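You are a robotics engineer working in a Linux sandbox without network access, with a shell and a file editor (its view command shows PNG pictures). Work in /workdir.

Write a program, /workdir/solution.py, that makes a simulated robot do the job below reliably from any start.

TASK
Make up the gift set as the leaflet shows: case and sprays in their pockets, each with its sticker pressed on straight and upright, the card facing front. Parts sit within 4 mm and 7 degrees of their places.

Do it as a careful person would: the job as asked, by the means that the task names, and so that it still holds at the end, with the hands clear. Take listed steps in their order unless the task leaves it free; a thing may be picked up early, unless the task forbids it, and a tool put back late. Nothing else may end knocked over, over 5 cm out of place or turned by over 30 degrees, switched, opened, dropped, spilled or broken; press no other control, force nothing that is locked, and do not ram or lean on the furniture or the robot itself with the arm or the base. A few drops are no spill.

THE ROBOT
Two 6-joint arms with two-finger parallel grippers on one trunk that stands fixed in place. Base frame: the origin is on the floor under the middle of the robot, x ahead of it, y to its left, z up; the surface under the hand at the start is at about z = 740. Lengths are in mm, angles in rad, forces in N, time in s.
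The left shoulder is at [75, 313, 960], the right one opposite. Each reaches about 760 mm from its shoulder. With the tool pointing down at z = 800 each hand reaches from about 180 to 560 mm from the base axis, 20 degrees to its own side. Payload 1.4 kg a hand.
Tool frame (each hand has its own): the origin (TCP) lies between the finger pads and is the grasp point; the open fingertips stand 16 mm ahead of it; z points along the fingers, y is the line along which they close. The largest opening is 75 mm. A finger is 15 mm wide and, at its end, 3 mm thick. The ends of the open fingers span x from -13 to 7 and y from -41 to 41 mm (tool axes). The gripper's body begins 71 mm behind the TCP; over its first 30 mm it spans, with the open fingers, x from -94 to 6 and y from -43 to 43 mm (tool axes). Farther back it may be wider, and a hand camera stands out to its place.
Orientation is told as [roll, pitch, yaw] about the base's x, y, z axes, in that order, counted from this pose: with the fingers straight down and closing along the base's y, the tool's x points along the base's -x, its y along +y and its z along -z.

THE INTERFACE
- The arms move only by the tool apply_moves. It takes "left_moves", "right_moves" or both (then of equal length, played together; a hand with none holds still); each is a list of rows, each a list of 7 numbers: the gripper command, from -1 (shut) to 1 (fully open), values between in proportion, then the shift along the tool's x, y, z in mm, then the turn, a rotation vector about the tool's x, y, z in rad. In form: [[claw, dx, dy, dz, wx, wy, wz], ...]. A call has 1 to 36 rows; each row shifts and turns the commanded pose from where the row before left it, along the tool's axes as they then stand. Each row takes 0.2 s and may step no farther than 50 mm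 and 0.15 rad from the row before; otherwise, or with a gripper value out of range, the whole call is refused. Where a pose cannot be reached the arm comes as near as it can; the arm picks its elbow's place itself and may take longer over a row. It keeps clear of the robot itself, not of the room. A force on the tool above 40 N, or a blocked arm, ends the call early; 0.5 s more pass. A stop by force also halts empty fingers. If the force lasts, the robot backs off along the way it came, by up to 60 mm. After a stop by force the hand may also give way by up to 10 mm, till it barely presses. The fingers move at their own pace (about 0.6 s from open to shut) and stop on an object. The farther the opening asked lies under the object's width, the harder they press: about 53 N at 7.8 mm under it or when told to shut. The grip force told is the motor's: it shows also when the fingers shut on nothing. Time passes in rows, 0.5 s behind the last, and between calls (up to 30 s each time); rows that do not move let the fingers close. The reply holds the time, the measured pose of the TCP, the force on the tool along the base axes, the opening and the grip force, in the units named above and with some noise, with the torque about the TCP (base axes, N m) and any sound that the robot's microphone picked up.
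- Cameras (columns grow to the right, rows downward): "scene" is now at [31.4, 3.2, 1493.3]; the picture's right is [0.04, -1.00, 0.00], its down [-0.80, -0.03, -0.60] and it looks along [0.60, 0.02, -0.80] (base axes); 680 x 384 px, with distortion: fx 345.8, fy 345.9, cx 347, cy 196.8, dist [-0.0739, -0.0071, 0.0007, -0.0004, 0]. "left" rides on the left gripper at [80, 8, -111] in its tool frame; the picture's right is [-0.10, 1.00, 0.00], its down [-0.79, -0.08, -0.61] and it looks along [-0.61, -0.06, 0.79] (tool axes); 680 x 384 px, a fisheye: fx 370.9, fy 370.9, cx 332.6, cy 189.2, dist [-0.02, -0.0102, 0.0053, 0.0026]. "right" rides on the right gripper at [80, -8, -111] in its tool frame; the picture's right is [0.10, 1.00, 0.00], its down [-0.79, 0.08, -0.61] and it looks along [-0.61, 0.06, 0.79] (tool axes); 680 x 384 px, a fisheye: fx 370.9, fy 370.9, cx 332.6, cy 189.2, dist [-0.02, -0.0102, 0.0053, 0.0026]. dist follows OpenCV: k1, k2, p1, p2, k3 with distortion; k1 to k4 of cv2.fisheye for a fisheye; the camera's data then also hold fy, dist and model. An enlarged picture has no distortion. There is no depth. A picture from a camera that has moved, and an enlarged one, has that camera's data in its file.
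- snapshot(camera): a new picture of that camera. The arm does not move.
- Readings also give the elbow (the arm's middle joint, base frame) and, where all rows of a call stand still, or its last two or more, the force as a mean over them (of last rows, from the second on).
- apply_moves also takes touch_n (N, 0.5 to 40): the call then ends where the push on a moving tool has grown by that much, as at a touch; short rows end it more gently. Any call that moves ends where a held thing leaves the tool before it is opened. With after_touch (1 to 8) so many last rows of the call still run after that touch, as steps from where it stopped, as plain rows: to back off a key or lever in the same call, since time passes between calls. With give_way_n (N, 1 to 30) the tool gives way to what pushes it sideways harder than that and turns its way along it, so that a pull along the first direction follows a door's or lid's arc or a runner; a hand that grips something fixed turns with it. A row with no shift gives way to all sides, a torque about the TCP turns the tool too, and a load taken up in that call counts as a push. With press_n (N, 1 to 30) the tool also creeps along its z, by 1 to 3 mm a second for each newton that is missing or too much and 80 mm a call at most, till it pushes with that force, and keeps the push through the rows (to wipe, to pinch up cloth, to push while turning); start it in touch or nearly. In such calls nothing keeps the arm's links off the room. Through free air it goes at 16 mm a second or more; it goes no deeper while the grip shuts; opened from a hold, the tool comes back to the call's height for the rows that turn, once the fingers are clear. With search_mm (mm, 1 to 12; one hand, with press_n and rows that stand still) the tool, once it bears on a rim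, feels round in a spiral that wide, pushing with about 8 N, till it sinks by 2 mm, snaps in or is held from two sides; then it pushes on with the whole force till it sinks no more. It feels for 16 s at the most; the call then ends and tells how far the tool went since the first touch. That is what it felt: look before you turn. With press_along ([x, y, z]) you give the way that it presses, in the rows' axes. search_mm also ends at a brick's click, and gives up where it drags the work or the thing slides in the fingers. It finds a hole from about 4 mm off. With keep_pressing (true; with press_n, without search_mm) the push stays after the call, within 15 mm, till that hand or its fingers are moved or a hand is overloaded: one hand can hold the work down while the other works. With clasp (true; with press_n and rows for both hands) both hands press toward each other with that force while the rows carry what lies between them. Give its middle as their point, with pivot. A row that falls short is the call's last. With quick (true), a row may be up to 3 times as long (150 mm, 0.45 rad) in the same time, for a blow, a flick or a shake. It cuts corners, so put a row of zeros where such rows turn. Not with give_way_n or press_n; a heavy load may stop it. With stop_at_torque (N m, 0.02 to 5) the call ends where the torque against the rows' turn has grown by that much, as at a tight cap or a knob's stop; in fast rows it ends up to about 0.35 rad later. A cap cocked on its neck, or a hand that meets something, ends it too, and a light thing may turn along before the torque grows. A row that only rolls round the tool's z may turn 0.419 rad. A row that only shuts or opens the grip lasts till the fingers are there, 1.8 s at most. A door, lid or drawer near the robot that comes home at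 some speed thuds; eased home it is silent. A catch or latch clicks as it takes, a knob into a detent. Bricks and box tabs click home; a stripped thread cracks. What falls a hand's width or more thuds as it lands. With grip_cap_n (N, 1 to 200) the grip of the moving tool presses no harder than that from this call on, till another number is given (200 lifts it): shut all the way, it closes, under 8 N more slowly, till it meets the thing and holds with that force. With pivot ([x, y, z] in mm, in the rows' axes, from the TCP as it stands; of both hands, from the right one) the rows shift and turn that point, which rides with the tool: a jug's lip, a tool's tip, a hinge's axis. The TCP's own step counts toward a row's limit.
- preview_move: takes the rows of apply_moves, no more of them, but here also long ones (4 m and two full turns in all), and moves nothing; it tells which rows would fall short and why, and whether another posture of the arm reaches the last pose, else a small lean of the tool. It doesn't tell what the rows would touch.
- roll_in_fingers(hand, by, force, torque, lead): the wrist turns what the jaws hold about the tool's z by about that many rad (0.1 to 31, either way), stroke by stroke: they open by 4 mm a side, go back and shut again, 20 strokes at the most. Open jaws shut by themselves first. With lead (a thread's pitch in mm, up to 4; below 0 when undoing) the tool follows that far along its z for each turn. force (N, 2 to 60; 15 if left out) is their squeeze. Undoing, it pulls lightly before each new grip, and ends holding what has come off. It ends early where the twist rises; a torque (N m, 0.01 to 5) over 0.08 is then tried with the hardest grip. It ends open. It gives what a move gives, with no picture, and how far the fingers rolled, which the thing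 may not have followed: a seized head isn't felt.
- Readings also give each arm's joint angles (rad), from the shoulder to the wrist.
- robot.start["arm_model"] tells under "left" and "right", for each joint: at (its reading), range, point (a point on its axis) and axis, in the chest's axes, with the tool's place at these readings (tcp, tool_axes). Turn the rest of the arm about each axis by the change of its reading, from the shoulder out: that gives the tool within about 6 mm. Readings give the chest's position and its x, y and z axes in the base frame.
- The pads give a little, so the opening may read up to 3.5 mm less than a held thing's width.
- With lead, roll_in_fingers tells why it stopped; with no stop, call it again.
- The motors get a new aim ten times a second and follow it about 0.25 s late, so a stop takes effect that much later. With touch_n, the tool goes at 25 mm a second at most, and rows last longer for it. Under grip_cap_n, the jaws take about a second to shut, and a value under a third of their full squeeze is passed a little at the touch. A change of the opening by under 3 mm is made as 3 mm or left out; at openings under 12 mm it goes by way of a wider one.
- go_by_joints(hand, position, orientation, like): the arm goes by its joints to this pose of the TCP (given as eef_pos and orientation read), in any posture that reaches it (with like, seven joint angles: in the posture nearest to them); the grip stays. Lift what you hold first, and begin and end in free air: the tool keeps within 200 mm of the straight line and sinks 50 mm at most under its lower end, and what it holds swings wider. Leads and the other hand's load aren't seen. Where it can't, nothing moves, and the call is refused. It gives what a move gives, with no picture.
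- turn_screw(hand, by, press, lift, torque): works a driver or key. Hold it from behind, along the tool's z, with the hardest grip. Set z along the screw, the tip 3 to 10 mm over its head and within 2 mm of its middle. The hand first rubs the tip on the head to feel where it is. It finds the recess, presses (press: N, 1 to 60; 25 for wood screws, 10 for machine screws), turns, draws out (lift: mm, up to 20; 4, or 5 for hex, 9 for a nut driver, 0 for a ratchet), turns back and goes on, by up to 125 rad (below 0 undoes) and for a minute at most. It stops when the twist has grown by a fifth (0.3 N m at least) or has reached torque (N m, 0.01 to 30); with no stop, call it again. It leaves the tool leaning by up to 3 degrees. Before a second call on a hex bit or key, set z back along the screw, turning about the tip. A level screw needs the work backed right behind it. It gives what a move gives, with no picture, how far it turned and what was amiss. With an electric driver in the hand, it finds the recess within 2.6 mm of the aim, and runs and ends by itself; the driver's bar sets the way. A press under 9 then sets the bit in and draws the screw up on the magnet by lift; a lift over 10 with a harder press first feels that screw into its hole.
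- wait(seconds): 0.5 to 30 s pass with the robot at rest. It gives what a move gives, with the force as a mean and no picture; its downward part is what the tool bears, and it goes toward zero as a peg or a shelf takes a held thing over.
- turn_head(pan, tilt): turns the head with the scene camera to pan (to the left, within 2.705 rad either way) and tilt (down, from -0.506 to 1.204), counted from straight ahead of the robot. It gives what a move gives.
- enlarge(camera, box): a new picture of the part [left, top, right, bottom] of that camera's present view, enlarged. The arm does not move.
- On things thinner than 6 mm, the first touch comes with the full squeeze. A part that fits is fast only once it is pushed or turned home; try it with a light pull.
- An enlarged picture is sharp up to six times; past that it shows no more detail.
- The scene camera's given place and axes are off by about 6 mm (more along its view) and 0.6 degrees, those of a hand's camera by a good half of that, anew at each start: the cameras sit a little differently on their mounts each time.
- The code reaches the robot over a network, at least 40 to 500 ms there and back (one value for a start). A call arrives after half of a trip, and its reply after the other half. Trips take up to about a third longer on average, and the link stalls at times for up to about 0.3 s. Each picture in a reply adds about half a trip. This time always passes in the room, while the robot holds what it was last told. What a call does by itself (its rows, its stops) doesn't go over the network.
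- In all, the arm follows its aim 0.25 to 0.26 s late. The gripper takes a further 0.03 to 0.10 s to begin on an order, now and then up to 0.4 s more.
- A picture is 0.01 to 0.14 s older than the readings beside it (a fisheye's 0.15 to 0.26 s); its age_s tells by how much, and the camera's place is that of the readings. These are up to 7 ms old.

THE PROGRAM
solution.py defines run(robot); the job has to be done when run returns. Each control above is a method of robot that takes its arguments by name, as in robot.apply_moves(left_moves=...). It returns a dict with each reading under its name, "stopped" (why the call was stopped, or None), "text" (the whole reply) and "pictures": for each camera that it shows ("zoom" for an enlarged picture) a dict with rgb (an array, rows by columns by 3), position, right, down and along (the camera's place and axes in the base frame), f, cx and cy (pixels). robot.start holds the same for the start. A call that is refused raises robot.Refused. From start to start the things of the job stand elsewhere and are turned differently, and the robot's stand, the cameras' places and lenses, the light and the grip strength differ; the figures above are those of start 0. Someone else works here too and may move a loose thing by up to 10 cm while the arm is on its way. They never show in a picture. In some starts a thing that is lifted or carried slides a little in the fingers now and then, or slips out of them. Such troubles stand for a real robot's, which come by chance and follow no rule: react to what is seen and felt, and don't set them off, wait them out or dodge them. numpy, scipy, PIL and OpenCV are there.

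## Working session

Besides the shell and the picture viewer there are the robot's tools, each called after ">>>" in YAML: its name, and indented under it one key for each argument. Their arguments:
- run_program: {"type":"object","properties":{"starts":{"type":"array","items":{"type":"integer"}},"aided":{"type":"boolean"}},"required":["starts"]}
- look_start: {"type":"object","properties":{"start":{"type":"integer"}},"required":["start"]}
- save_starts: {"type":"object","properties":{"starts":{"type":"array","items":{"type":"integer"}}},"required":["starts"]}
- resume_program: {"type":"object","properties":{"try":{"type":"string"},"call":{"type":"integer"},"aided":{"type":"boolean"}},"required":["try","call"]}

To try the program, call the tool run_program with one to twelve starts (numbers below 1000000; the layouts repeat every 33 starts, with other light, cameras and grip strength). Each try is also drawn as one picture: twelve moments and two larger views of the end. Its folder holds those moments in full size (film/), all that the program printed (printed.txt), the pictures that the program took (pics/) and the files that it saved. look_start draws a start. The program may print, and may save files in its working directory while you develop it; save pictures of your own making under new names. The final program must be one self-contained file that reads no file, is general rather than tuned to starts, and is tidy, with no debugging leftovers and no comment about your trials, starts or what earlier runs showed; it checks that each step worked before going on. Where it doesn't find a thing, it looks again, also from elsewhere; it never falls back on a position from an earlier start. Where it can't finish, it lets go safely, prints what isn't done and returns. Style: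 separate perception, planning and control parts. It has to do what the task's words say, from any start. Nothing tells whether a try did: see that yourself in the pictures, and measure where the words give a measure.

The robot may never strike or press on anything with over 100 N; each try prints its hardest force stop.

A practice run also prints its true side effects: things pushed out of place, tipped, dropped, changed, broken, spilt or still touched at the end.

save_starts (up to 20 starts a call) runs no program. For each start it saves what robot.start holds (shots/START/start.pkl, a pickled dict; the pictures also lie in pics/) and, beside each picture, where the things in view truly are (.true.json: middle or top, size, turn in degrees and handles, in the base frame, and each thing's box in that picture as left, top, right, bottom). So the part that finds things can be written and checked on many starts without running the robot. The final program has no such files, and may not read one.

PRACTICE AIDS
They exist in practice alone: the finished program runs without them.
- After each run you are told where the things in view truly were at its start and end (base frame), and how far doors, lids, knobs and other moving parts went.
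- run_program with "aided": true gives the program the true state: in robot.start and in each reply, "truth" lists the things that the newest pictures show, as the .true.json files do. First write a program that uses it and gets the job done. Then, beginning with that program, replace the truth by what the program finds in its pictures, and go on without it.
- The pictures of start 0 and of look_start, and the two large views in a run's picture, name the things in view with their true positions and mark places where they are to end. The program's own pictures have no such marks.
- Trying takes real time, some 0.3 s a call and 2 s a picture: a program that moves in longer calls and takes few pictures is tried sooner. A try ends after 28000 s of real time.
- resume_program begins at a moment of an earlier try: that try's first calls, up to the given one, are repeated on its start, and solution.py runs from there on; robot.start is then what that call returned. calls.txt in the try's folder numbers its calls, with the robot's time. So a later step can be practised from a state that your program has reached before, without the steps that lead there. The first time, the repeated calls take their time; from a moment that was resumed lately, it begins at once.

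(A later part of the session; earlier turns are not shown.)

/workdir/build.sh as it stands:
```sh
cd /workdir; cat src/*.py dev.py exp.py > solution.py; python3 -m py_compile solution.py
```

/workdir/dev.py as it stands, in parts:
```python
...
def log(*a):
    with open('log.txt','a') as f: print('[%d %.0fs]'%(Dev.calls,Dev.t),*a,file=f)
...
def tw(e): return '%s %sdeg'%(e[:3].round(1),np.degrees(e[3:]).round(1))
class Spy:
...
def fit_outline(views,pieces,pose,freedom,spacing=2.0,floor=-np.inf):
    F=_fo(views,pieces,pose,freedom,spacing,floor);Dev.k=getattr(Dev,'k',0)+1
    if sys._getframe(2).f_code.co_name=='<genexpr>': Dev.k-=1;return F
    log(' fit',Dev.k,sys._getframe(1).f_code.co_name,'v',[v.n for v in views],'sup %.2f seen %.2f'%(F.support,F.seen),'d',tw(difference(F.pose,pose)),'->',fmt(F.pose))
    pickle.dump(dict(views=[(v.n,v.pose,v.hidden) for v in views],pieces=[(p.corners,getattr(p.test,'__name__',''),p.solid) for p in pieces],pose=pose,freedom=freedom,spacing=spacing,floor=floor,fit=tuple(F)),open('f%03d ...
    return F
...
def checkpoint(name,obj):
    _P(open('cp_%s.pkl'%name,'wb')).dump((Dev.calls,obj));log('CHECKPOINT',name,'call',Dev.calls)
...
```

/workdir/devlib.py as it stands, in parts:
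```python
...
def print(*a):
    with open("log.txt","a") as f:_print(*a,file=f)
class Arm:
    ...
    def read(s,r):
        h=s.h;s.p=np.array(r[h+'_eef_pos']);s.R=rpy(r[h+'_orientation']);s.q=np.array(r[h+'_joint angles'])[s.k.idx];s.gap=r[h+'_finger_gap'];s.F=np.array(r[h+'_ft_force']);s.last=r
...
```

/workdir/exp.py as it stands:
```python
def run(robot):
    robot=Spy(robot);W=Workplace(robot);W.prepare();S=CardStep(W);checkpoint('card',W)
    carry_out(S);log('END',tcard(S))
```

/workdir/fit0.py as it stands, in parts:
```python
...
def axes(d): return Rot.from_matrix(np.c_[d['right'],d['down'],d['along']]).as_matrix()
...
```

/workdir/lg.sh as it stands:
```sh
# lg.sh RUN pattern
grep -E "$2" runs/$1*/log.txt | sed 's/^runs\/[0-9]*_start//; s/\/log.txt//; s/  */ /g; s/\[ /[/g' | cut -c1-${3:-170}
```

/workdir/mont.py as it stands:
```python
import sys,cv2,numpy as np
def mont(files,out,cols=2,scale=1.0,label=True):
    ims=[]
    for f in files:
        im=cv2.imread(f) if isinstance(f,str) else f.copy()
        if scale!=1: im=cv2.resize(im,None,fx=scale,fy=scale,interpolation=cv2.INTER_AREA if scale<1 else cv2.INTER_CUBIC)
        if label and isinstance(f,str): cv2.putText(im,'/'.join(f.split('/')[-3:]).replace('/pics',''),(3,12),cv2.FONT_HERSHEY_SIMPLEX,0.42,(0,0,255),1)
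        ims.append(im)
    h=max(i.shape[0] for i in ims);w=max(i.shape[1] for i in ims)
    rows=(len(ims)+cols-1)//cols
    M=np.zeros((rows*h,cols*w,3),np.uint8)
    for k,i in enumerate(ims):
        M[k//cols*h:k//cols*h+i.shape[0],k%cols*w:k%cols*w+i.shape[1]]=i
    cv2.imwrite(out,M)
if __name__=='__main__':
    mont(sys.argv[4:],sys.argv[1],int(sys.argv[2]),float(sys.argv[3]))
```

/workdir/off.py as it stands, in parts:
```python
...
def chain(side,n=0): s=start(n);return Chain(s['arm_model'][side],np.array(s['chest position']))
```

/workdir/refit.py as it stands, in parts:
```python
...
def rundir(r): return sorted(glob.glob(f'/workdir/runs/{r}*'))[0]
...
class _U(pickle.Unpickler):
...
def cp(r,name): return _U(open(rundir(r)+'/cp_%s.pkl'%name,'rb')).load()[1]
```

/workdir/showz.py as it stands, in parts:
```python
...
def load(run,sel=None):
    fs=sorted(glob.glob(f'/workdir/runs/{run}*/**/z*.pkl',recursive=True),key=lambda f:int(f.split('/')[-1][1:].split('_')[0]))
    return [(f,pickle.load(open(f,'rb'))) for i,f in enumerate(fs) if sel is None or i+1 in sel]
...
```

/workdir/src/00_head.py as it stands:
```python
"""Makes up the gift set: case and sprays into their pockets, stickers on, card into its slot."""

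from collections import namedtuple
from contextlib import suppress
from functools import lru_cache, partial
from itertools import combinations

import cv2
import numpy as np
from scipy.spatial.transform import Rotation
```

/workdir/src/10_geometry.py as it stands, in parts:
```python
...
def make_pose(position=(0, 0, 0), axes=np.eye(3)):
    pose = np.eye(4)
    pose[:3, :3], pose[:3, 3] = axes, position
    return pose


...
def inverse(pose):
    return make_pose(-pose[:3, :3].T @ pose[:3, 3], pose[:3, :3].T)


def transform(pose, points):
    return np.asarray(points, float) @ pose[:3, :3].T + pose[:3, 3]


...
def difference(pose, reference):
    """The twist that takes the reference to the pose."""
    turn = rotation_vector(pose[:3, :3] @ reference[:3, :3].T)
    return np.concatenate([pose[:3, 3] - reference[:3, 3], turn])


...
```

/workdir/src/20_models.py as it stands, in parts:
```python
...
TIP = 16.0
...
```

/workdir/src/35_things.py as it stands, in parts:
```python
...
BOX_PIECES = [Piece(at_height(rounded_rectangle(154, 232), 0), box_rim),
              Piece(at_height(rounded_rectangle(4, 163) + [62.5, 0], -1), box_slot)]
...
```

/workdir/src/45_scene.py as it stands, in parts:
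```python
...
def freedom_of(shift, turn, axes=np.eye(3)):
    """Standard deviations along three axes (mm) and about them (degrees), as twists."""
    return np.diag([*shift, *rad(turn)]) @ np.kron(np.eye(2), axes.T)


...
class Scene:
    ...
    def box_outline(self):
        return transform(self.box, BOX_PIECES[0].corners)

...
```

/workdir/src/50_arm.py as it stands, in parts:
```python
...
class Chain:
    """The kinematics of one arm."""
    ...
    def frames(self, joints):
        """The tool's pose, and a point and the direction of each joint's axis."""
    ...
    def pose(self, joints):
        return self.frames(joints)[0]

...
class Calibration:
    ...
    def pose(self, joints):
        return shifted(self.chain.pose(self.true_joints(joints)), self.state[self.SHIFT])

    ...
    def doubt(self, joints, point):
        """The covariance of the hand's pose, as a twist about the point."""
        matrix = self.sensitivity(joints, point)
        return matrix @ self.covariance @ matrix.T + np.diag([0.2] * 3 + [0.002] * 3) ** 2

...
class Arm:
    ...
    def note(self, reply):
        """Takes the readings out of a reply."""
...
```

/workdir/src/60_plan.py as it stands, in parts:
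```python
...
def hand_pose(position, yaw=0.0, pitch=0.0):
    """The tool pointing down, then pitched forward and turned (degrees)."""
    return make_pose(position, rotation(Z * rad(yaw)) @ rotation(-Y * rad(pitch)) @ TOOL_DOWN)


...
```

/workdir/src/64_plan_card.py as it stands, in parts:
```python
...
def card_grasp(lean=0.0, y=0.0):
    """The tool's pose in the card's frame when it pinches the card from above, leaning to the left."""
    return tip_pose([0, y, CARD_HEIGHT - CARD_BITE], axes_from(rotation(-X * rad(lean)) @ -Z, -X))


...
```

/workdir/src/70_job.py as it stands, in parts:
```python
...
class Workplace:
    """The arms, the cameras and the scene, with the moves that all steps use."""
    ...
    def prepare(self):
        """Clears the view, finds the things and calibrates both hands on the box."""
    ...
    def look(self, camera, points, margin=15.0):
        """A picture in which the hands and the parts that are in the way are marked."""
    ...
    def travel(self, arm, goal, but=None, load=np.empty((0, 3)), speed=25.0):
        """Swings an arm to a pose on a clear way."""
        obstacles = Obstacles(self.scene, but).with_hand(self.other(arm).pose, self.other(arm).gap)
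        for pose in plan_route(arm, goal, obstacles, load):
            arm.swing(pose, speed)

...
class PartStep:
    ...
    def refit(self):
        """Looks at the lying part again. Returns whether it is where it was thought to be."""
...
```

```bash
cd /workdir && cut -c1-200 runs/064_start15/log.txt | sed 's/  */ /g' | head -70; tail -22 runs/064_start15/moves.txt | sed 's/  */ /g' | cut -c1-150; cat refit.py
```

```text
[3 2s] fit 1 find_mount v [1] sup 0.96 seen 0.30 d [-2.6 -3.4 1.1] [0.4 0. 0.3]deg -> [-2.6 -3.4 1.1] rpy[0.4 0. 0.3]
[6 5s] fit 2 find_mount v [2] sup 1.00 seen 0.34 d [ 2. -2. 1.9] [-0.3 -0.1 0. ]deg -> [ 2. -2. 1.9] rpy[-0.3 -0.1 0. ]
[11 7s] fit 3 find_box v [4] sup 0.99 seen 1.00 d [-14.6 -11.3 5. ] [ 0.3 0.4 -0.1]deg -> [499.4 8.7 777. ] rpy[ 0.3 0.4 -0.1]
[13 7s] fit 4 fit_part v [6] sup 0.99 seen 1.00 d [-0.1 -0. -0.4] [ 0.1 -0.1 0. ]deg -> [489.9 195.9 758.6] rpy[ 0. -0.1 1.9]
[15 7s] fit 5 fit_part v [8] sup 0.95 seen 1.00 d [-0.1 -0. -0.2] [ 0.3 -0.1 0. ]deg -> [495.3 281. 764.8] rpy[ 0.3 -0.1 4.1]
[17 7s] fit 6 fit_part v [10] sup 0.93 seen 1.00 d [-0.2 -0.1 1.9] [-0.7 0.2 0. ]deg -> [498.8 357.9 766.9] rpy[-0.8 0.1 -4.9]
[19 7s] fit 7 search_sticker v [12] sup 1.00 seen 1.00 d [-0.2 -0.7 0.2] [-0.2 -0.2 -0. ]deg -> [ 541.8 -316.7 814.5] rpy[-0.2 -0.2 -0. ]
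[21 7s] fit 8 search_sticker v [14] sup 1.00 seen 1.00 d [-1.3 -0.7 0.3] [-0.2 -0.6 -0.1]deg -> [ 554.7 -256.7 814.6] rpy[-0.2 -0.6 -0.1]
[23 7s] fit 9 search_sticker v [16] sup 1.00 seen 1.00 d [ 0.1 -0.7 0.2] [-0.2 -0.2 14.9]deg -> [ 542.1 -196.7 814.5] rpy[-0.1 -0.2 -0.1]
[25 7s] fit 10 fit_standing_card v [18] sup 0.93 seen 0.60 d [ 6.2 3.1 -0.2] [-0.2 -2.1 -0.4]deg -> [628.2 293.1 749.8] rpy[-0.2 -2.1 -0.4]
[27 20s] fit 11 fit_landmark v [19] sup 1.00 seen 0.87 d [ -5.1 15. -14.2] [ 3.7 4.9 -1.2]deg -> [494.3 23.7 757.8] rpy[ 3.6 4.9 -1.2]
[29 22s] fit 12 fit_landmark v [20] sup 0.85 seen 0.95 d [-0.2 -0.6 1.5] [-0.1 0.1 0. ]deg -> [499.2 8. 773.5] rpy[-0.1 0.1 -0.1]
[31 24s] fit 13 fit_landmark v [21] sup 0.99 seen 0.94 d [0.2 0. 0.1] [-0.1 0.3 0.2]deg -> [499.6 8.7 772.1] rpy[-0.1 0.3 0.1]
[34 34s] fit 14 fit_landmark v [22] sup 0.99 seen 0.83 d [3.3 3.3 3.9] [ 2.4 -1. -2.4]deg -> [502.7 12. 775.9] rpy[ 2.4 -1. -2.6]
[36 37s] fit 15 fit_landmark v [23] sup 0.87 seen 0.93 d [ 0.5 -0.4 0.9] [ 0.1 -0.2 -0.3]deg -> [499.9 8.3 772.9] rpy[ 0.1 -0.2 -0.4]
[38 39s] fit 16 fit_landmark v [24] sup 0.99 seen 0.93 d [-0.7 -0.5 -0. ] [-0. 0.1 0. ]deg -> [498.6 8.2 772. ] rpy[-0. 0.1 -0.1]
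[39 45s] CHECKPOINT card call 39
[40 45s] fit 17 align_head v [25] sup 0.99 seen 1.00 d [ 0.1 0.2 -0.1] [ 0. -0. -0.]deg -> [499.5 8.8 771.9] rpy[ 0. -0. -0.1]
[42 45s] fit 18 fit_standing_card v [27] sup 0.93 seen 0.59 d [ 4.7 1.1 -0.2] [-0.2 -2.4 -0.3]deg -> [628.7 293.1 749.8] rpy[-0.2 -2.4 -0.3]
[42 45s] PLAN tilt 26 lean 55 stop [-150. 235. -32.]
[45 52s] fit 19 fit_landmark v [28] sup 0.87 seen 0.91 d [ 0.6 -0.3 -1.6] [-0.3 0.4 0.1]deg -> [500. 8.3 770.4] rpy[-0.3 0.4 -0. ]
[46 52s] fit 20 fit_landmark v [29] sup 0.86 seen 0.91 d [ 0.2 0.1 -0.1] [-0. 0. 0.]deg -> [499.6 8.7 771.9] rpy[-0. 0. -0.1]
[46 52s] > CardStep approach
[49 59s] fit 21 fit_standing_card v [30] sup 0.90 seen 0.53 d [ 2.7 3.3 -2.6] [0.3 0.1 0.1]deg -> [631.4 296.5 747.2] rpy[ 0.1 -2.3 -0.2]
[51 62s] fit 22 fit_standing_card v [31] sup 0.91 seen 0.49 d [ 1.3 -1.3 -0.4] [ 0. 0. -0.1]deg -> [632.7 295.2 746.8] rpy[ 0.2 -2.2 -0.3]
[51 62s] > CardStep draw_out
[57 72s] RAISED False CARD true [634.0, 291.0, 812.0] yaw 0.0 tilt 5
[57 72s] > CardStep draw_out
[63 81s] RAISED False CARD true [636.0, 290.0, 815.0] yaw 0.0 tilt 6
[63 81s] > CardStep draw_out
[69 90s] RAISED True CARD true [642.0, 292.0, 827.0] yaw 0.0 tilt 6
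[69 90s] > CardStep take_up
[73 101s] > CardStep look_at_load
[74 101s] fit 23 look_at_load v [35] sup 0.98 seen 0.65 d [ 1.2 -0.6 0.6] [-0.5 -0.4 -0. ]deg -> [593.4 296.3 796. ] rpy[ -0.3 -22.2 -0. ]
[74 101s] look_at_load CARD true [568.0, 291.0, 857.0] yaw 0.0 tilt 22 bel [571. 293. 852.5] [ -0.3 -22.2 -0. ] tip in card [-0.8 0. 66.9]
[74 101s] > CardStep change_grip
[83 122s] > CardStep look_at_load
[84 122s] fit 24 look_at_load v [36] sup 0.95 seen 0.85 d [ 2.6 -1.2 -2.8] [ 0. -0.8 0.3]deg -> [351.2 242. 777.3] rpy[ 0. -0.6 0.3]
[84 122s] look_at_load CARD true [351.0, 237.0, 841.0] yaw 0.0 tilt 0 bel [351.2 238.3 838.3] [ 0. -0.6 0.3] tip in card [-0. 46.7 69.2]
[84 122s] > CardStep insert
[86 130s] > CardStep look_at_load
[89 130s] fit 25 look_at_load v [37, 38] sup 0.61 seen 0.69 d [-7. 4.8 1. ] [ 0.4 -0. -0.3]deg -> [561.3 12.6 804.8] rpy[ 0.6 -1.5 -0.3]
[89 130s] look_at_load CARD true [558.0, 9.0, 863.0] yaw 0.0 tilt 1 bel [560.3 8.4 865.7] [ 0.6 -1.5 -0.3] tip in card [ 6.8 42.3 67.7]
[90 132s] > CardStep look_at_load
[92 132s] fit 26 look_at_load v [39, 40] sup 0.90 seen 0.71 d [-7.2 1.5 -0.7] [-0.1 0.2 -0.3]deg -> [554. 10.6 783.2] rpy[ 0.4 0.8 -0.2]
[92 132s] look_at_load CARD true [556.0, 6.0, 845.0] yaw 0.0 tilt 1 bel [555.5 6.5 844.2] [ 0.4 0.8 -0.2] tip in card [13.5 40.8 68.6]
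[93 135s] > CardStep look_at_load
[95 135s] fit 27 look_at_load v [41, 42] sup 0.08 seen 0.74 d [ 0.8 -0.3 -0.1] [0.1 0. 0.3]deg -> [553.8 10.2 760.3] rpy[0.7 2.9 0.4]
[95 135s] fit 28 look_at_load v [41, 42] sup 0.08 seen 0.74 d [ 0.3 -0.2 -0.1] [0.2 0.2 0.5]deg -> [553.4 10.2 760.4] rpy[0.7 3.1 0.6]
[95 135s] TROUBLE the card is not seen in the fingers
[95 135s] > CardStep lift
[95 135s] TROUBLE a pose is out of reach
[96 138s] STOPPED apply_moves stopped in row 4 (left hand): the arm was blocked; the commanded pose is now the measured one
[96 138s] TEXT ['stops so far: 1', 'stopped in row 4 (left hand): the arm was blocked; the commanded pose is now the measured one']
[96 138s] TROUBLE the left arm was stopped: stopped in row 4 (left hand): the arm was blocked; the commanded pose is now the measured one
[96 138s] END CARD true [488.0, 14.0, 833.0] yaw 0.0 tilt 5
50 l approach to [627.9 296.4 879.2] len 39.3 err [1.1 1.4 0.5] [ 0.2 -0. 0.2]deg F [ 2.4 -0.2 0.6] gap 49.9
53 l draw_out to [637.2 295.2 833.8] len 46.7 err [-1. -1.3 -1.9] [-0.1 0.4 -0.2]deg F [-3.5 0.7 1.2] gap 49.9
55 l draw_out to [637.2 295.2 833.8] len 6.3 err [ 0.7 -1.5 -0.2] [-0.2 -0.4 -0.1]deg F [ 1.8 -0.1 0.6] gap 25.7
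56 l draw_out to [637.2 295.2 857.8] len 24.3 err [6. 0.7 1.4] [ 0.3 -1.9 0.1]deg F [ 1.8 -0.1 -3.3] gap 25.5
59 l draw_out to [637.2 295.2 833.8] len 30.6 err [ 0.2 -0.2 0.9] [-0.3 -0.3 0.1]deg F [-0.1 0.6 1.5] gap 49.5
61 l draw_out to [637.2 295.2 833.8] len 3.2 err [ 1.7 -0.1 -2.5] [-0.2 -0.2 -0.1]deg F [-5.5 -0.2 -0.3] gap 25.7
62 l draw_out to [637.2 295.2 857.8] len 26.6 err [8.6 1.7 7.1] [ 0.3 -2.3 0.2]deg F [-6.8 -0.8 -2.5] gap 25.5
65 l draw_out to [637.2 295.2 833.8] len 36.3 err [0.9 0.3 1.1] [-0. -0.4 0. ]deg F [-1.5 0.4 2.1] gap 49.5
67 l draw_out to [637.2 295.2 833.8] len 3.2 err [ 1.2 -0.4 -2.4] [-0.3 -0.3 -0.1]deg F [ 2. 0.1 -0.1] gap 26.0
68 l draw_out to [637.2 295.2 857.8] len 26.4 err [10.6 0.8 6.4] [ 0.1 -2.7 0. ]deg F [ 8.9 0.4 -1.2] gap 25.7
70 l take_up to [606.6 295.3 839.8] len 47.9 err [ 2.1 1.9 -0.8] [ 0.4 -0.7 0.1]deg F [ 6.3 -0.2 -0.7] gap 25.7
73 l take_up to [561.6 295.3 874.8] len 58.9 err [-0.2 1.3 -2.3] [0.2 0.2 0.1]deg F [ 7. -0.2 -0.4] gap 0.7
78 l stand to [349.1 243.8 822.9] len 28.3 err [-0.1 -0.6 0.6] [-0.3 0.2 0.1]deg F [ 2.7 -1.1 2.5] gap 0.7
80 l change_grip to [349.9 302. 816.2] len 58.9 err [ 1.6 0.3 -1. ] [-0. -0.2 -0.3]deg F [-1.8 -2.3 1.3] gap 12.8
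83 l change_grip to [349.9 302. 856.2] len 40.7 err [ 0.3 -0.3 -0.5] [-0.1 -0.1 -0.1]deg F [ 2.9 2. -1.4] gap 0.4
90 l insert to [569.4 64. 860.8] len 21.9 err [-0.6 -0.1 0.3] [0.5 0.6 0.2]deg F [1.2 0.3 0.5] gap 0.4
93 l insert to [576.1 62.5 854.7] len 9.7 err [ -5.6 1.2 -16.8] [0.6 2.9 0.1]deg F [ 5.1 -0.7 -2.1] gap 0.4
# refit.py: re-runs saved fits with the present source
import sys,glob,pickle,re
import numpy as np
for f in sorted(glob.glob('/workdir/src/*.py')): exec(open(f).read())
np.set_printoptions(precision=1,suppress=True,linewidth=200)
def rundir(r): return sorted(glob.glob(f'/workdir/runs/{r}*'))[0]
def lview(run,n,pose=None,hid=None):
    d=pickle.load(open(f'{run}/v{n:03d}.pkl','rb'));d['rgb']=cv2.imread(f'{run}/v{n:03d}.png')[...,::-1]
    v=View(d,d['pose'] if pose is None else pose,d['gains']);v.raw=np.ascontiguousarray(d['rgb'][...,::-1]);v.truth=d['truth'];v.n=n;v.hidden=hid or [];return v
def lfit(run,k):
    d=pickle.load(open(f'{run}/f{k:03d}.pkl','rb'));d['V']=[lview(run,*v) for v in d['views']];return d
def fits(run,pat):
    return [int(m.group(1)) for m in (re.search(r' fit (\d+) (%s) '%pat,l) for l in open(run+'/log.txt')) if m]
def tp(v,name):
    t=[x for k,x in v.truth.items() if name in k]
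    if not t: return None
    t=t[0];return flat_pose(t['centre'],rad(t['yaw']+90))@make_pose([0,7.5*('spray' in t['name']),0])
def tw(e): return '%s %s'%(e[:3].round(1),np.degrees(e[3:]).round(1))
from mont import mont
def hitsim(v,pieces,pose,sp=2.,floor=-np.inf):
    im=v.raw.copy()
    for pc,(P,N) in zip(pieces,outline_samples(v,pieces,pose,sp)):
        s=v.shows(v.project(P))&(P[:,2]>floor)
        if not s.any(): continue
        P,N=P[s],N[s];N=N*v.grain(P);U=v.project(P);o,st=edge_candidates(v,U,N,4,pc.test,3)
        for u,n,oo,ss in zip(U,N,o,st):
            h=(ss*np.exp(-.5*oo**2)).max()
            cv2.circle(im,tuple(int(x) for x in u*8),14,(0,255,0) if h>.25 else (0,0,255) if ss.max()<.25 else (255,0,255),-1,cv2.LINE_AA,3)
    return im
class _U(pickle.Unpickler):
    def persistent_load(s,i): return None if i=='robot' else (PARTS+STICKERS)[int(i[2:])] if i[0]=='T' else globals()[i[2:]]
    def find_class(s,m,n): return globals()[n] if n in globals() and not m.startswith(('numpy','scipy','builtins','copyreg')) else super().find_class(m,n)
def cp(r,name): return _U(open(rundir(r)+'/cp_%s.pkl'%name,'rb')).load()[1]
```

```bash
cd /workdir && cat > /tmp/a.py <<'E'
exec(open('/workdir/refit.py').read())
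np.set_printoptions(precision=3,suppress=True,linewidth=200)
W=cp('064_start15','card');A=W.left
print('state',A.calibration.state.round(4))
f=open(rundir('064_start15')+'/stiff.pkl','rb');L=[]
while True:
    try:L.append(pickle.load(f))
    except EOFError:break
for s,cmd,j,F,T,by in [l for l in L if l[0]=='left'][-9:]:
    print(by,'j',j,'read',A.chain.pose(j)[:3,3].round(1),'cmd',cmd[:3,3].round(1),'bel',A.calibration.pose(j)[:3,3].round(1),F)
print(A.chain.points.round(1),A.chain.axes.round(2),A.chain.home,A.chain.low,A.chain.high)
E
python3 /tmp/a.py; tail -14 runs/064_start15/calls.txt | cut -c1-150
```

```text
state [  0.002  -0.002  -0.013  -0.091  -0.003   0.021   0.004   0.001   0.001   0.001   0.002   0.002   0.      0.001   0.001   0.007   0.006  -0.      0.      0.      0.     -0.      0.001  -0.
 -27.294   7.738  -0.36 ]
g j [0.06  0.362 2.074 0.831 1.573 1.611] read [346.4 239.3 820.4] cmd [343.8 240.  815.6] bel [349.  243.6 822.2] [0.1, -0.5, 1.9]
move j [-0.459  0.899  1.766  1.161  0.743  0.833] read [363.  288.9 826.9] cmd [363.  290.4 827. ] bel [351.5 302.4 815.1] [-1.8, -2.3, 1.3]
change_grip j [-0.46   0.898  1.766  1.162  0.743  0.834] read [362.9 288.9 827.1] cmd [363.  290.4 827. ] bel [351.4 302.4 815.3] [-0.6, -2.0, 1.6]
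change_grip j [-0.46   0.897  1.769  1.159  0.742  0.835] read [362.9 288.9 827.1] cmd [363.  290.4 827. ] bel [351.4 302.4 815.3] [-1.1, -1.2, 1.2]
move j [-0.459  0.785  1.779  1.263  0.743  0.842] read [361.9 288.  867.2] cmd [360.2 289.  872. ] bel [350.  301.3 855.8] [2.9, 2.0, -1.4]
swing j [-0.456  0.679  1.744  1.394  0.743  0.842] read [364.2 288.3 912. ] cmd [365.6 289.7 918.4] bel [351.9 301.4 901.1] [-0.7, 0.0, -2.1]
swing j [0.149 1.281 0.62  1.134 0.625 1.79 ] read [578.5  60.7 877.9] cmd [575.4  57.8 871.9] bel [565.2  63.5 882.1] [4.5, 1.3, 2.3]
move j [0.154 1.362 0.541 1.153 0.622 1.813] read [580.6  57.4 856.9] cmd [579.3  53.9 853.6] bel [567.2  60.1 860.8] [1.2, 0.3, 0.5]
move j [0.154 1.485 0.378 1.222 0.62  1.82 ] read [582.4  57.3 834.2] cmd [587.2  55.2 847.4] bel [568.9  60.1 837.6] [5.1, -0.7, -2.1]
[[  60.   300.1  919.1]
 [  75.   313.4  960. ]
 [  91.   327.5 1223.1]
 [ 279.4  494.8 1210.3]
 [ 309.3  521.4 1136.6]
 [ 279.7  495.7 1101. ]] [[ 0.    0.   -1.  ]
 [-0.66  0.75  0.  ]
 [-0.66  0.75  0.  ]
 [-0.66  0.75  0.  ]
 [ 0.75  0.66  0.01]
 [ 0.   -0.01  1.  ]] [-0.726  0.081  1.781  1.272  1.582 -0.718] [-2.583 -1.536  0.35  -1.536  0.035 -2.059] [3.019 2.059 3.054 1.536 3.107 2.059]
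83 121.6 s apply_moves
84 121.8 s enlarge
85 124.2 s apply_moves
86 129.8 s apply_moves
87 129.9 s enlarge
88 130.1 s enlarge
89 130.3 s enlarge
90 132.4 s apply_moves
91 132.5 s enlarge
92 132.7 s enlarge
93 134.7 s apply_moves
94 134.8 s enlarge
95 135.1 s enlarge
96 137.9 s apply_moves
```

```bash
cd /workdir; cat > /tmp/b.py <<'E'
exec(open('/workdir/refit.py').read())
np.set_printoptions(precision=1,suppress=True,linewidth=200)
import os
for d in sorted(glob.glob('/workdir/runs/061_*'))+sorted(glob.glob('/workdir/runs/064_*')):
    r=os.path.basename(d)
    try: W=_U(open(d+'/cp_card.pkl','rb')).load()[1]
    except Exception as e: print(r,e);continue
    for A in (W.left,):
        c=A.calibration;print(r,'off',c.state[:6]*1e3,'shift',c.state[24:],'sd',np.sqrt(np.diag(c.covariance))[[1,2,3]]*1e3,np.sqrt(c.covariance[24,24]).round(1),'box',W.scene.box[:2,3])
E
python3 /tmp/b.py
```

```text
061_start0 off [ 17.7 -13.1  16.3 -34.4  27.   31.9] shift [11.3 -3.9  0.2] sd [4.9 7.7 4.6] 1.3 box [515.6  -2.8]
061_start1 off [  5.5   2.1  -2.1   0.7 -11.8  15.4] shift [ 0.2 10.5 -0.5] sd [5.4 8.4 5.1] 1.6 box [500.1 -41.1]
061_start10 off [ 21.1 -13.8  21.2  34.6  35.   61.6] shift [30.5 -3.8  0.1] sd [4.9 7.5 4.4] 1.5 box [516.2  47. ]
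061_start11 off [ 10.5  -8.6  14.2 -18.3  19.2  44.4] shift [10.6  0.5 -0.1] sd [4.9 7.7 4.7] 1.3 box [512.5   1.2]
061_start12 off [  9.6  -8.5   9.6 -20.2   1.4 -28.7] shift [0.7 2.1 0.4] sd [4.9 7.7 4.7] 1.3 box [503.7   3.6]
061_start15 off [ -6.4   1.9 -17.3 -87.9  -3.2  14.4] shift [-29.6   5.5  -0.2] sd [5.1 7.9 4.9] 1.4 box [499.4   8.6]
061_start16 off [ 16.8  -8.9  23.2   0.6  20.5 -29.5] shift [13.7 -4.9  1. ] sd [5.6 8.7 8. ] 5.0 box [507.5 -54. ]
061_start2 off [  6.1 -14.8  15.3 -37.2   8.6   6.7] shift [-9.9  3.1  0.1] sd [5.2 8.1 4.6] 1.5 box [497.2  56.4]
061_start4 off [  4.5 -10.2  18.1   9.4   5.9 -10.5] shift [14.3 -7.1  0.2] sd [4.9 7.6 4.4] 1.5 box [508.3  -2.9]
061_start5 off [ 1.1  2.1 -5.5 24.6 24.3 31.3] shift [12.6  5.8 -0.4] sd [5.7 9.2 5.3] 1.8 box [510.8 -38.5]
061_start7 off [ -6.9  -7.9  18.3  28.9 -26.2 -35.3] shift [10.9 11.4 -0.2] sd [4.9 7.7 4.4] 1.5 box [503.   15.8]
061_start8 off [ 16.9  -7.   19.4  37.   15.2 -43. ] shift [26.5 -1.5 -0.3] sd [5.2 8.  4.4] 1.6 box [512.    0.5]
064_start1 off [ -0.3   1.6  -2.   -0.6 -12.6  15.5] shift [-1.5  9.1 -0.2] sd [6.1 9.6 6.2] 2.7 box [500.1 -41.2]
064_start15 off [  2.   -1.8 -12.6 -90.7  -3.   21.1] shift [-27.3   7.7  -0.4] sd [6.4 9.9 6.3] 2.2 box [499.4   8.7]
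064_start16 off [ 11.7   1.9  -1.7  11.   22.7 -33.3] shift [10.6 -6.9 -0. ] sd [6.1 9.6 6.2] 2.7 box [507.5 -54. ]
064_start19 off [ 1.5  2.2 -3.4  8.6  9.3 40.5] shift [-1.5  5.6 -0.3] sd [ 7.  10.2  6. ] 2.1 box [499.7  58.9]
064_start2 off [  7.5  -5.1  -0.7 -34.2  10.5   6. ] shift [-13.    3.9  -0.1] sd [ 7.  10.3  6.1] 2.1 box [496.9  56.3]
064_start7 off [-13.3   5.9  -5.6  35.9 -26.7 -40.5] shift [ 5.9 10.8 -0.6] sd [ 6.7 10.2  6.1] 2.4 box [502.8  15.7]
```

```bash
cd /workdir && cat > /tmp/a.py <<'E'
exec(open('/workdir/refit.py').read())
np.set_printoptions(precision=3,suppress=True,linewidth=200)
J=np.array([[-0.459,0.785,1.779,1.263,0.743,0.842],[0.149,1.281,0.62,1.134,0.625,1.79],[0.154,1.362,0.541,1.153,0.622,1.813]])
for r in('064_start15','061_start15'):
    A=cp(r,'card').left;A.calibration.flank[:]=0
    for j in J:
        P=A.calibration.pose(j);print(r,transform(P,Z*TIP).round(1),np.sqrt(np.diag(A.calibration.doubt(j,P[:3,3])))[:3].round(1))
E
python3 /tmp/a.py; python3 showf.py 064_start15 2 0.8 25 26
```

```text
064_start15 [350.1 289.2 846.7] [2.6 2.1 1.4]
064_start15 [565.8  52.1 873.5] [1.4 2.3 2.2]
064_start15 [567.6  48.8 851.8] [1.4 2.3 2.3]
061_start15 [347.6 289.6 847.2] [2.  1.6 1.3]
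061_start15 [565.2  54.4 873.5] [1.2 1.7 1.8]
061_start15 [566.9  51.2 851.9] [1.2 1.7 1.8]
```

View /workdir/pics/a.png

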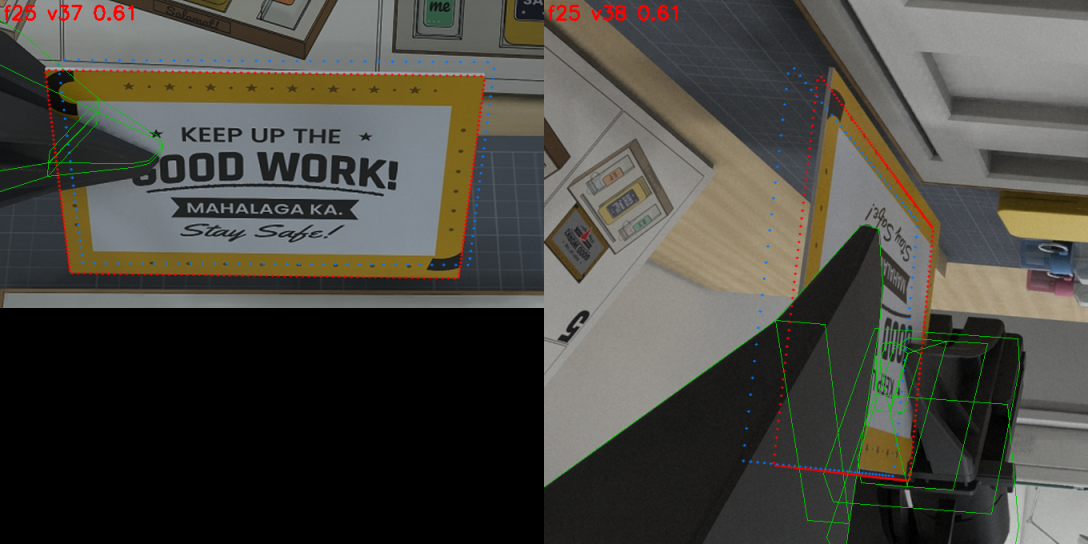

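```bash
cd /workdir && cat > exp_tour.py <<'E'
def run(robot):
    robot=Spy(robot);W=Workplace(robot);W.prepare();A=W.left;cam=W.cameras[A];S=W.scene;D=[]
    P=[S.box@hand_pose([x,y,z],yaw,p) for x,y,z,yaw,p in [(-100,55,128,-20,5),(-60,35,98,0,25),(-170,0,130,0,20),(-120,-40,100,-30,10),(-30,60,120,-20,10),(0,20,110,-20,25),(40,60,110,-30,30),(-40,0,220,0,10),(-80,60,140,-50,20)]]
    P+=[S.box@make_pose([x,y,z])@card_grasp(lean,45) for x,y,z,lean in [(-60,0,60,55),(-10,0,60,55),(30,0,60,55),(50,0,60,55),(55,0,30,55),(30,0,30,40),(-30,0,40,40),(-100,0,40,30),(30,40,100,45),(55,40,50,50)]]
    for p in P:
        try: W.travel(A,p)
        except Trouble: continue
        r=robot.wait(seconds=0.5);A.note(r)
        v=W.look(cam,S.box_outline(),10)
        F=fit_outline([v],BOX_PIECES,S.box,freedom_of((6,6,6),(1,1,1)))
        F=fit_outline([v],BOX_PIECES,F.pose,freedom_of((4,4,4),(1,1,1)))
        true=S.box@inverse(F.pose)@A.pose
        D.append(dict(angles=r['left_joint angles'],elbow=r['left_elbow'],read=A.read_pose,joints=A.joints,flank=A.calibration.flank.copy(),true=true,bel=A.pose,sup=F.support,seen=F.seen,cov=F.covariance))
        log('TOUR',A.joints,'err',tw(difference(true,A.pose)),'sup %.2f %.2f'%(F.support,F.seen))
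    pickle.dump(D,open('tour.pkl','wb'));checkpoint('end',W)
E
cp exp_tour.py exp.py && sh build.sh
```

```text
(no output)
```

>>> run_program:
  starts: [15,10]
  aided: true

```text
start 15: the program ran to its end; ended at 116 s after 96 calls; force stops 0; side effects: none; picture: runs/065_start15/film.png
truly, at the start (base frame, mm): yellow mask case middle [490.0, 192.0, 759.0], turned -88.0 degrees; pink pocket spray middle [499.0, 347.0, 765.0], turned -95.0 degrees; blue pocket spray middle [496.0, 269.0, 765.0], turned -86.0 degrees; navy sticker middle [556.0, -260.0, 814.0], turned -90.0 degrees; green sticker middle [543.0, -320.0, 814.0], turned -90.0 degrees; orange sticker middle [543.0, -200.0, 814.0], turned -90.0 degrees; yellow greeting card middle [628.0, 290.0, 811.0], turned -90.0 degrees; pen pot middle [-15.0, 630.0, 799.0], turned 180.0 degrees; sticker peel block middle [572.0, -260.0, 781.0], turned -90.0 degrees; marker pen middle [-70.0, 760.0, 759.0], turned -172.0 degrees
truly, at the end (base frame, mm): yellow mask case middle [490.0, 192.0, 759.0], turned -88.0 degrees; pink pocket spray middle [499.0, 347.0, 765.0], turned -95.0 degrees; blue pocket spray middle [496.0, 269.0, 765.0], turned -86.0 degrees; navy sticker middle [556.0, -260.0, 814.0], turned -90.0 degrees; green sticker middle [543.0, -320.0, 814.0], turned -90.0 degrees; orange sticker middle [543.0, -200.0, 814.0], turned -90.0 degrees; yellow greeting card middle [628.0, 290.0, 811.0], turned -90.0 degrees; gift box middle [500.0, 5.0, 760.0], turned -90.0 degrees; gift set board middle [545.0, 5.0, 753.0], turned -90.0 degrees; gift set leaflet middle [821.0, 3.0, 873.0], turned -93.0 degrees; sticker peel block middle [572.0, -260.0, 781.0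], turned -90.0 degrees

start 10: the program ran to its end; ended at 116 s after 103 calls; force stops 0; side effects: none; picture: runs/065_start10/film.png
truly, at the start (base frame, mm): yellow mask case middle [490.0, 242.0, 759.0], turned -88.0 degrees; pink pocket spray middle [470.0, 401.0, 765.0], turned 97.0 degrees; blue pocket spray middle [496.0, 319.0, 765.0], turned -86.0 degrees; navy sticker middle [556.0, -210.0, 814.0], turned -90.0 degrees; green sticker middle [543.0, -270.0, 814.0], turned -90.0 degrees; orange sticker middle [543.0, -150.0, 814.0], turned -90.0 degrees; yellow greeting card middle [628.0, 340.0, 811.0], turned -90.0 degrees; pen pot middle [-15.0, 680.0, 799.0], turned 180.0 degrees; sticker peel block middle [572.0, -210.0, 781.0], turned -90.0 degrees
truly, at the end (base frame, mm): yellow mask case middle [490.0, 242.0, 759.0], turned -88.0 degrees; pink pocket spray middle [470.0, 401.0, 765.0], turned 97.0 degrees; blue pocket spray middle [496.0, 319.0, 765.0], turned -86.0 degrees; navy sticker middle [556.0, -210.0, 814.0], turned -90.0 degrees; green sticker middle [543.0, -270.0, 814.0], turned -90.0 degrees; orange sticker middle [543.0, -150.0, 814.0], turned -90.0 degrees; yellow greeting card middle [628.0, 340.0, 811.0], turned -90.0 degrees; gift set board middle [545.0, 55.0, 753.0], turned -90.0 degrees; gift box middle [500.0, 55.0, 760.0], turned -90.0 degrees; gift set leaflet middle [811.0, 48.0, 873.0], turned -88.0 degrees; sticker peel block middle [572.0, -210.0, 781.0], turned -90.0 degrees
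```

```bash
cd /workdir && sh lg.sh 065 'TOUR|TROUBLE' 150 | sed 's/^\([0-9]*\):\[[0-9]* [0-9]*s\] TOUR/\1/'; cat > /tmp/a.py <<'E'
exec(open('/workdir/refit.py').read())
np.set_printoptions(precision=1,suppress=True,linewidth=200)
for r in('065_start15','065_start10'):
    D=pickle.load(open(rundir(r)+'/tour.pkl','rb'));A=cp(r,'end').left
    print(r,A.chain.points[:2])
    for d in D[::3]:
        a=np.array(d['angles'])[Chain.USED];P,pts,ax=A.chain.frames(a)
        print((d['joints']-a)*1e3,tw(difference(d['read'],P)),'elbow',np.array(d['elbow'])-pts[2])
E
python3 /tmp/a.py
```

```text
10 [0.51 0.55 1.43 1.05 1.56 0.11] err [-0.6 0.2 0.4] [0. 0.1 0.1]deg sup 1.00 0.83
10 [0.55 0.46 1.7 0.56 1.77 0.46] err [-0.2 -0.2 -1. ] [0.1 0.1 0.1]deg sup 0.88 0.94
10 [0.78 0.26 1.84 0.76 1.79 0.7 ] err [-0.2 0.7 -1. ] [0.1 -0.1 0. ]deg sup 0.86 0.84
10 [0.72 0.65 1.38 0.91 1.57 0.15] err [1. 1.1 -0.2] [0.2 0. 0.1]deg sup 0.99 0.83
10 [0.42 0.72 1.18 1.04 1.55 0.02] err [-0.1 0.3 0.6] [-0. 0.1 0. ]deg sup 1.00 0.89
10 [0.49 0.65 1.38 0.65 1.6 0.08] err [0.3 0. -0.8] [0.1 0.1 0.1]deg sup 0.99 0.92
10 [0.35 0.65 1.4 0.53 1.46 -0.2 ] err [0.3 0.3 0.3] [0. 0.1 0.1]deg sup 0.99 0.82
10:[60 72s] TROUBLE the left hand has no clear way
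10 [0.47 0.36 1.66 0.76 1.4 -0.44] err [-0.4 0.7 -1. ] [0.1 0.2 -0. ]deg sup 0.98 0.97
10 [0.06 0.55 1.88 0.57 0.58 1.65] err [0.4 -2.1 1.4] [-0.1 -0. 0.3]deg sup 0.85 0.68
10 [0.05 0.71 1.59 0.71 0.58 1.63] err [1.8 -1.4 1.8] [-0.1 0.2 0.2]deg sup 0.99 0.61
10 [0.04 0.86 1.32 0.84 0.58 1.62] err [2. -1.2 1.3] [-0.3 0.2 0.2]deg sup 0.98 0.78
10 [0.05 0.94 1.16 0.92 0.58 1.61] err [1.7 -1.1 0.7] [-0.2 0.3 0.2]deg sup 0.94 0.79
10 [0.04 1.01 1.15 0.85 0.58 1.62] err [1.9 -1.2 1.6] [-0.2 0.3 0.3]deg sup 0.90 0.82
10 [0.11 0.84 1.3 0.88 0.85 1.67] err [1.6 -1.5 0.2] [0.1 0.3 0.2]deg sup 0.99 0.92
10 [0.12 0.61 1.67 0.72 0.84 1.69] err [0.4 -2. 0.4] [0.1 0. 0.3]deg sup 0.94 0.82
10 [0.21 0.34 1.97 0.68 1.03 1.76] err [0.2 -1.6 -0.4] [0.1 -0.1 0.3]deg sup 0.90 0.92
10 [-0.02 0.81 1.12 1.18 0.75 1.51] err [1.8 -2.3 1.5] [-0. 0.1 0.2]deg sup 0.99 0.93
10 [-0.03 0.99 1.05 1.06 0.67 1.5 ] err [1.2 -2.2 1.4] [-0.1 0.2 0.2]deg sup 0.89 0.93
15 [0.57 0.81 1.01 1.35 1.6 0.2 ] err [-0.5 0.8 0.1] [0. 0.1 0.2]deg sup 1.00 0.85
15 [0.62 0.68 1.37 0.83 1.83 0.55] err [0.5 -0. 0.4] [0.1 -0.1 0. ]deg sup 0.92 0.96
15 [0.81 0.49 1.52 0.99 1.83 0.76] err [-0.3 0.4 -1.3] [0.3 0. -0. ]deg sup 0.87 0.86
15 [0.76 0.94 0.86 1.27 1.61 0.21] err [1. 2. -0.8] [0. -0.1 -0. ]deg sup 0.99 0.85
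15 [0.49 1.13 0.46 1.51 1.59 0.12] err [9.1 -4.4 20. ] [-2.7 -4.5 -0. ]deg sup 1.00 0.94
15 [0.56 0.89 0.92 0.98 1.66 0.17] err [0.3 -5.9 -2.8] [-0. 0.5 -1.5]deg sup 0.02 0.91
15 [0.42 0.9 0.97 0.86 1.52 -0.11] err [0.2 1.7 1. ] [-0.1 -0.2 -0.1]deg sup 0.99 0.80
15:[61 72s] TROUBLE the left hand has no clear way
15 [0.54 0.58 1.35 0.98 1.45 -0.34] err [0.7 0.2 0.1] [0. 0.1 -0. ]deg sup 0.99 1.00
15 [0.19 0.66 1.72 0.61 0.64 1.88] err [-0.1 -0.1 2.8] [-0. -0.3 0.4]deg sup 0.88 0.78
15 [0.16 0.83 1.4 0.79 0.63 1.83] err [-0.1 -1. 4.3] [0.2 -0.3 0.3]deg sup 0.99 0.74
15 [0.15 1. 1.05 0.97 0.63 1.81] err [0. 0.2 3.4] [-0.1 -0.1 0.3]deg sup 0.99 0.89
15 [0.14 1.13 0.8 1.1 0.63 1.8 ] err [-1.5 0.7 2.7] [-0.1 -0.1 0.3]deg sup 0.95 0.89
15 [0.15 1.2 0.81 1.03 0.63 1.8 ] err [-2.5 1.5 2.9] [-0.2 -0.2 0.3]deg sup 0.93 0.90
15 [0.21 1.04 0.95 1.11 0.89 1.81] err [-0.9 0.2 2.2] [0.1 -0. 0.3]deg sup 0.99 0.92
15 [0.23 0.74 1.47 0.86 0.9 1.85] err [-0.2 -0.3 2. ] [0.3 -0.3 0.3]deg sup 0.93 0.86
15 [0.33 0.49 1.76 0.81 1.08 1.93] err [-0. -0.4 1.2] [0.3 -0.3 0.3]deg sup 0.95 0.92
15 [0.1 1. 0.77 1.37 0.79 1.69] err [-1.7 -0.4 2.2] [-0. -0.2 0.3]deg sup 1.00 0.94
15 [0.08 1.2 0.66 1.28 0.7 1.67] err [-6.2 0.5 2.2] [-0.1 -0.1 0.3]deg sup 0.96 0.94
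065_start15 [[ 60.  300.1 919.1]
 [ 75.  313.4 960. ]]
[-1.2 -0.7  1.3 -1.9 -0.2  0. ] [ 0.4  0.3 -0.1] [-0.  -0.1  0.1] elbow [ 0.5  0.4 -0.5]
[-0.2 -0.8  2.8 -1.8  0.1 -1.3] [-0.   0.3 -0.3] [ 0.   0.  -0.1] elbow [-0.4 -0.4 -0.3]
[-0.9 -1.3  5.6 -2.4 -1.  -0.6] [-0.5  0.6 -0.9] [ 0.   0.1 -0. ] elbow [0.  0.3 0.2]
[-1.   0.8 -3.3  4.4  1.9 -2.1] [0.4 0.5 0.1] [ 0.1 -0.  -0. ] elbow [-0.3 -0.2  0.3]
[-0.3  3.6 -7.5  7.3  1.6 -1.8] [ 0.1  0.3 -0.3] [ 0.1  0.1 -0. ] elbow [ 0.2  0.2 -0.4]
[-0.6  2.4 -4.1  3.6  1.2 -1.1] [ 0.5  0.2 -0.1] [ 0.1  0.1 -0. ] elbow [-0.  -0.2  0.1]
065_start10 [[ 60.1 299.9 919.1]
 [ 73.9 314.4 960. ]]
[-0.7 -1.4  2.3 -1.9 -0.6  1.4] [-0.   0.2 -0.1] [-0.1 -0.   0.1] elbow [ 0.2  0.3 -0.1]
[ 0.3 -0.4  3.1 -2.2 -1.  -0.3] [-0.5  0.  -0.6] [-0.   0.1 -0. ] elbow [-0.3  0.5 -0.3]
[ 0.1 -2.7  4.3 -1.9  0.2 -0.7] [-0.5  0.2  0.1] [ 0. -0. -0.] elbow [0.  0.5 0.5]
[-3.  -1.3  5.7 -3.3  2.4 -1.5] [-0.4  1.5 -1.2] [ 0.1 -0.   0.1] elbow [-0.2 -0.1  0.2]
[-2.8 -2.2  9.5 -4.3  1.7 -2.6] [-0.9  1.5 -1.6] [0.1 0.  0.1] elbow [-0.1  0.7 -0. ]
[-2.  -1.8  5.4  0.5  3.1 -1.7] [-1.2  1.4 -1.2] [0.2 0.1 0.1] elbow [ 0.4 -0.3  0.2]
```

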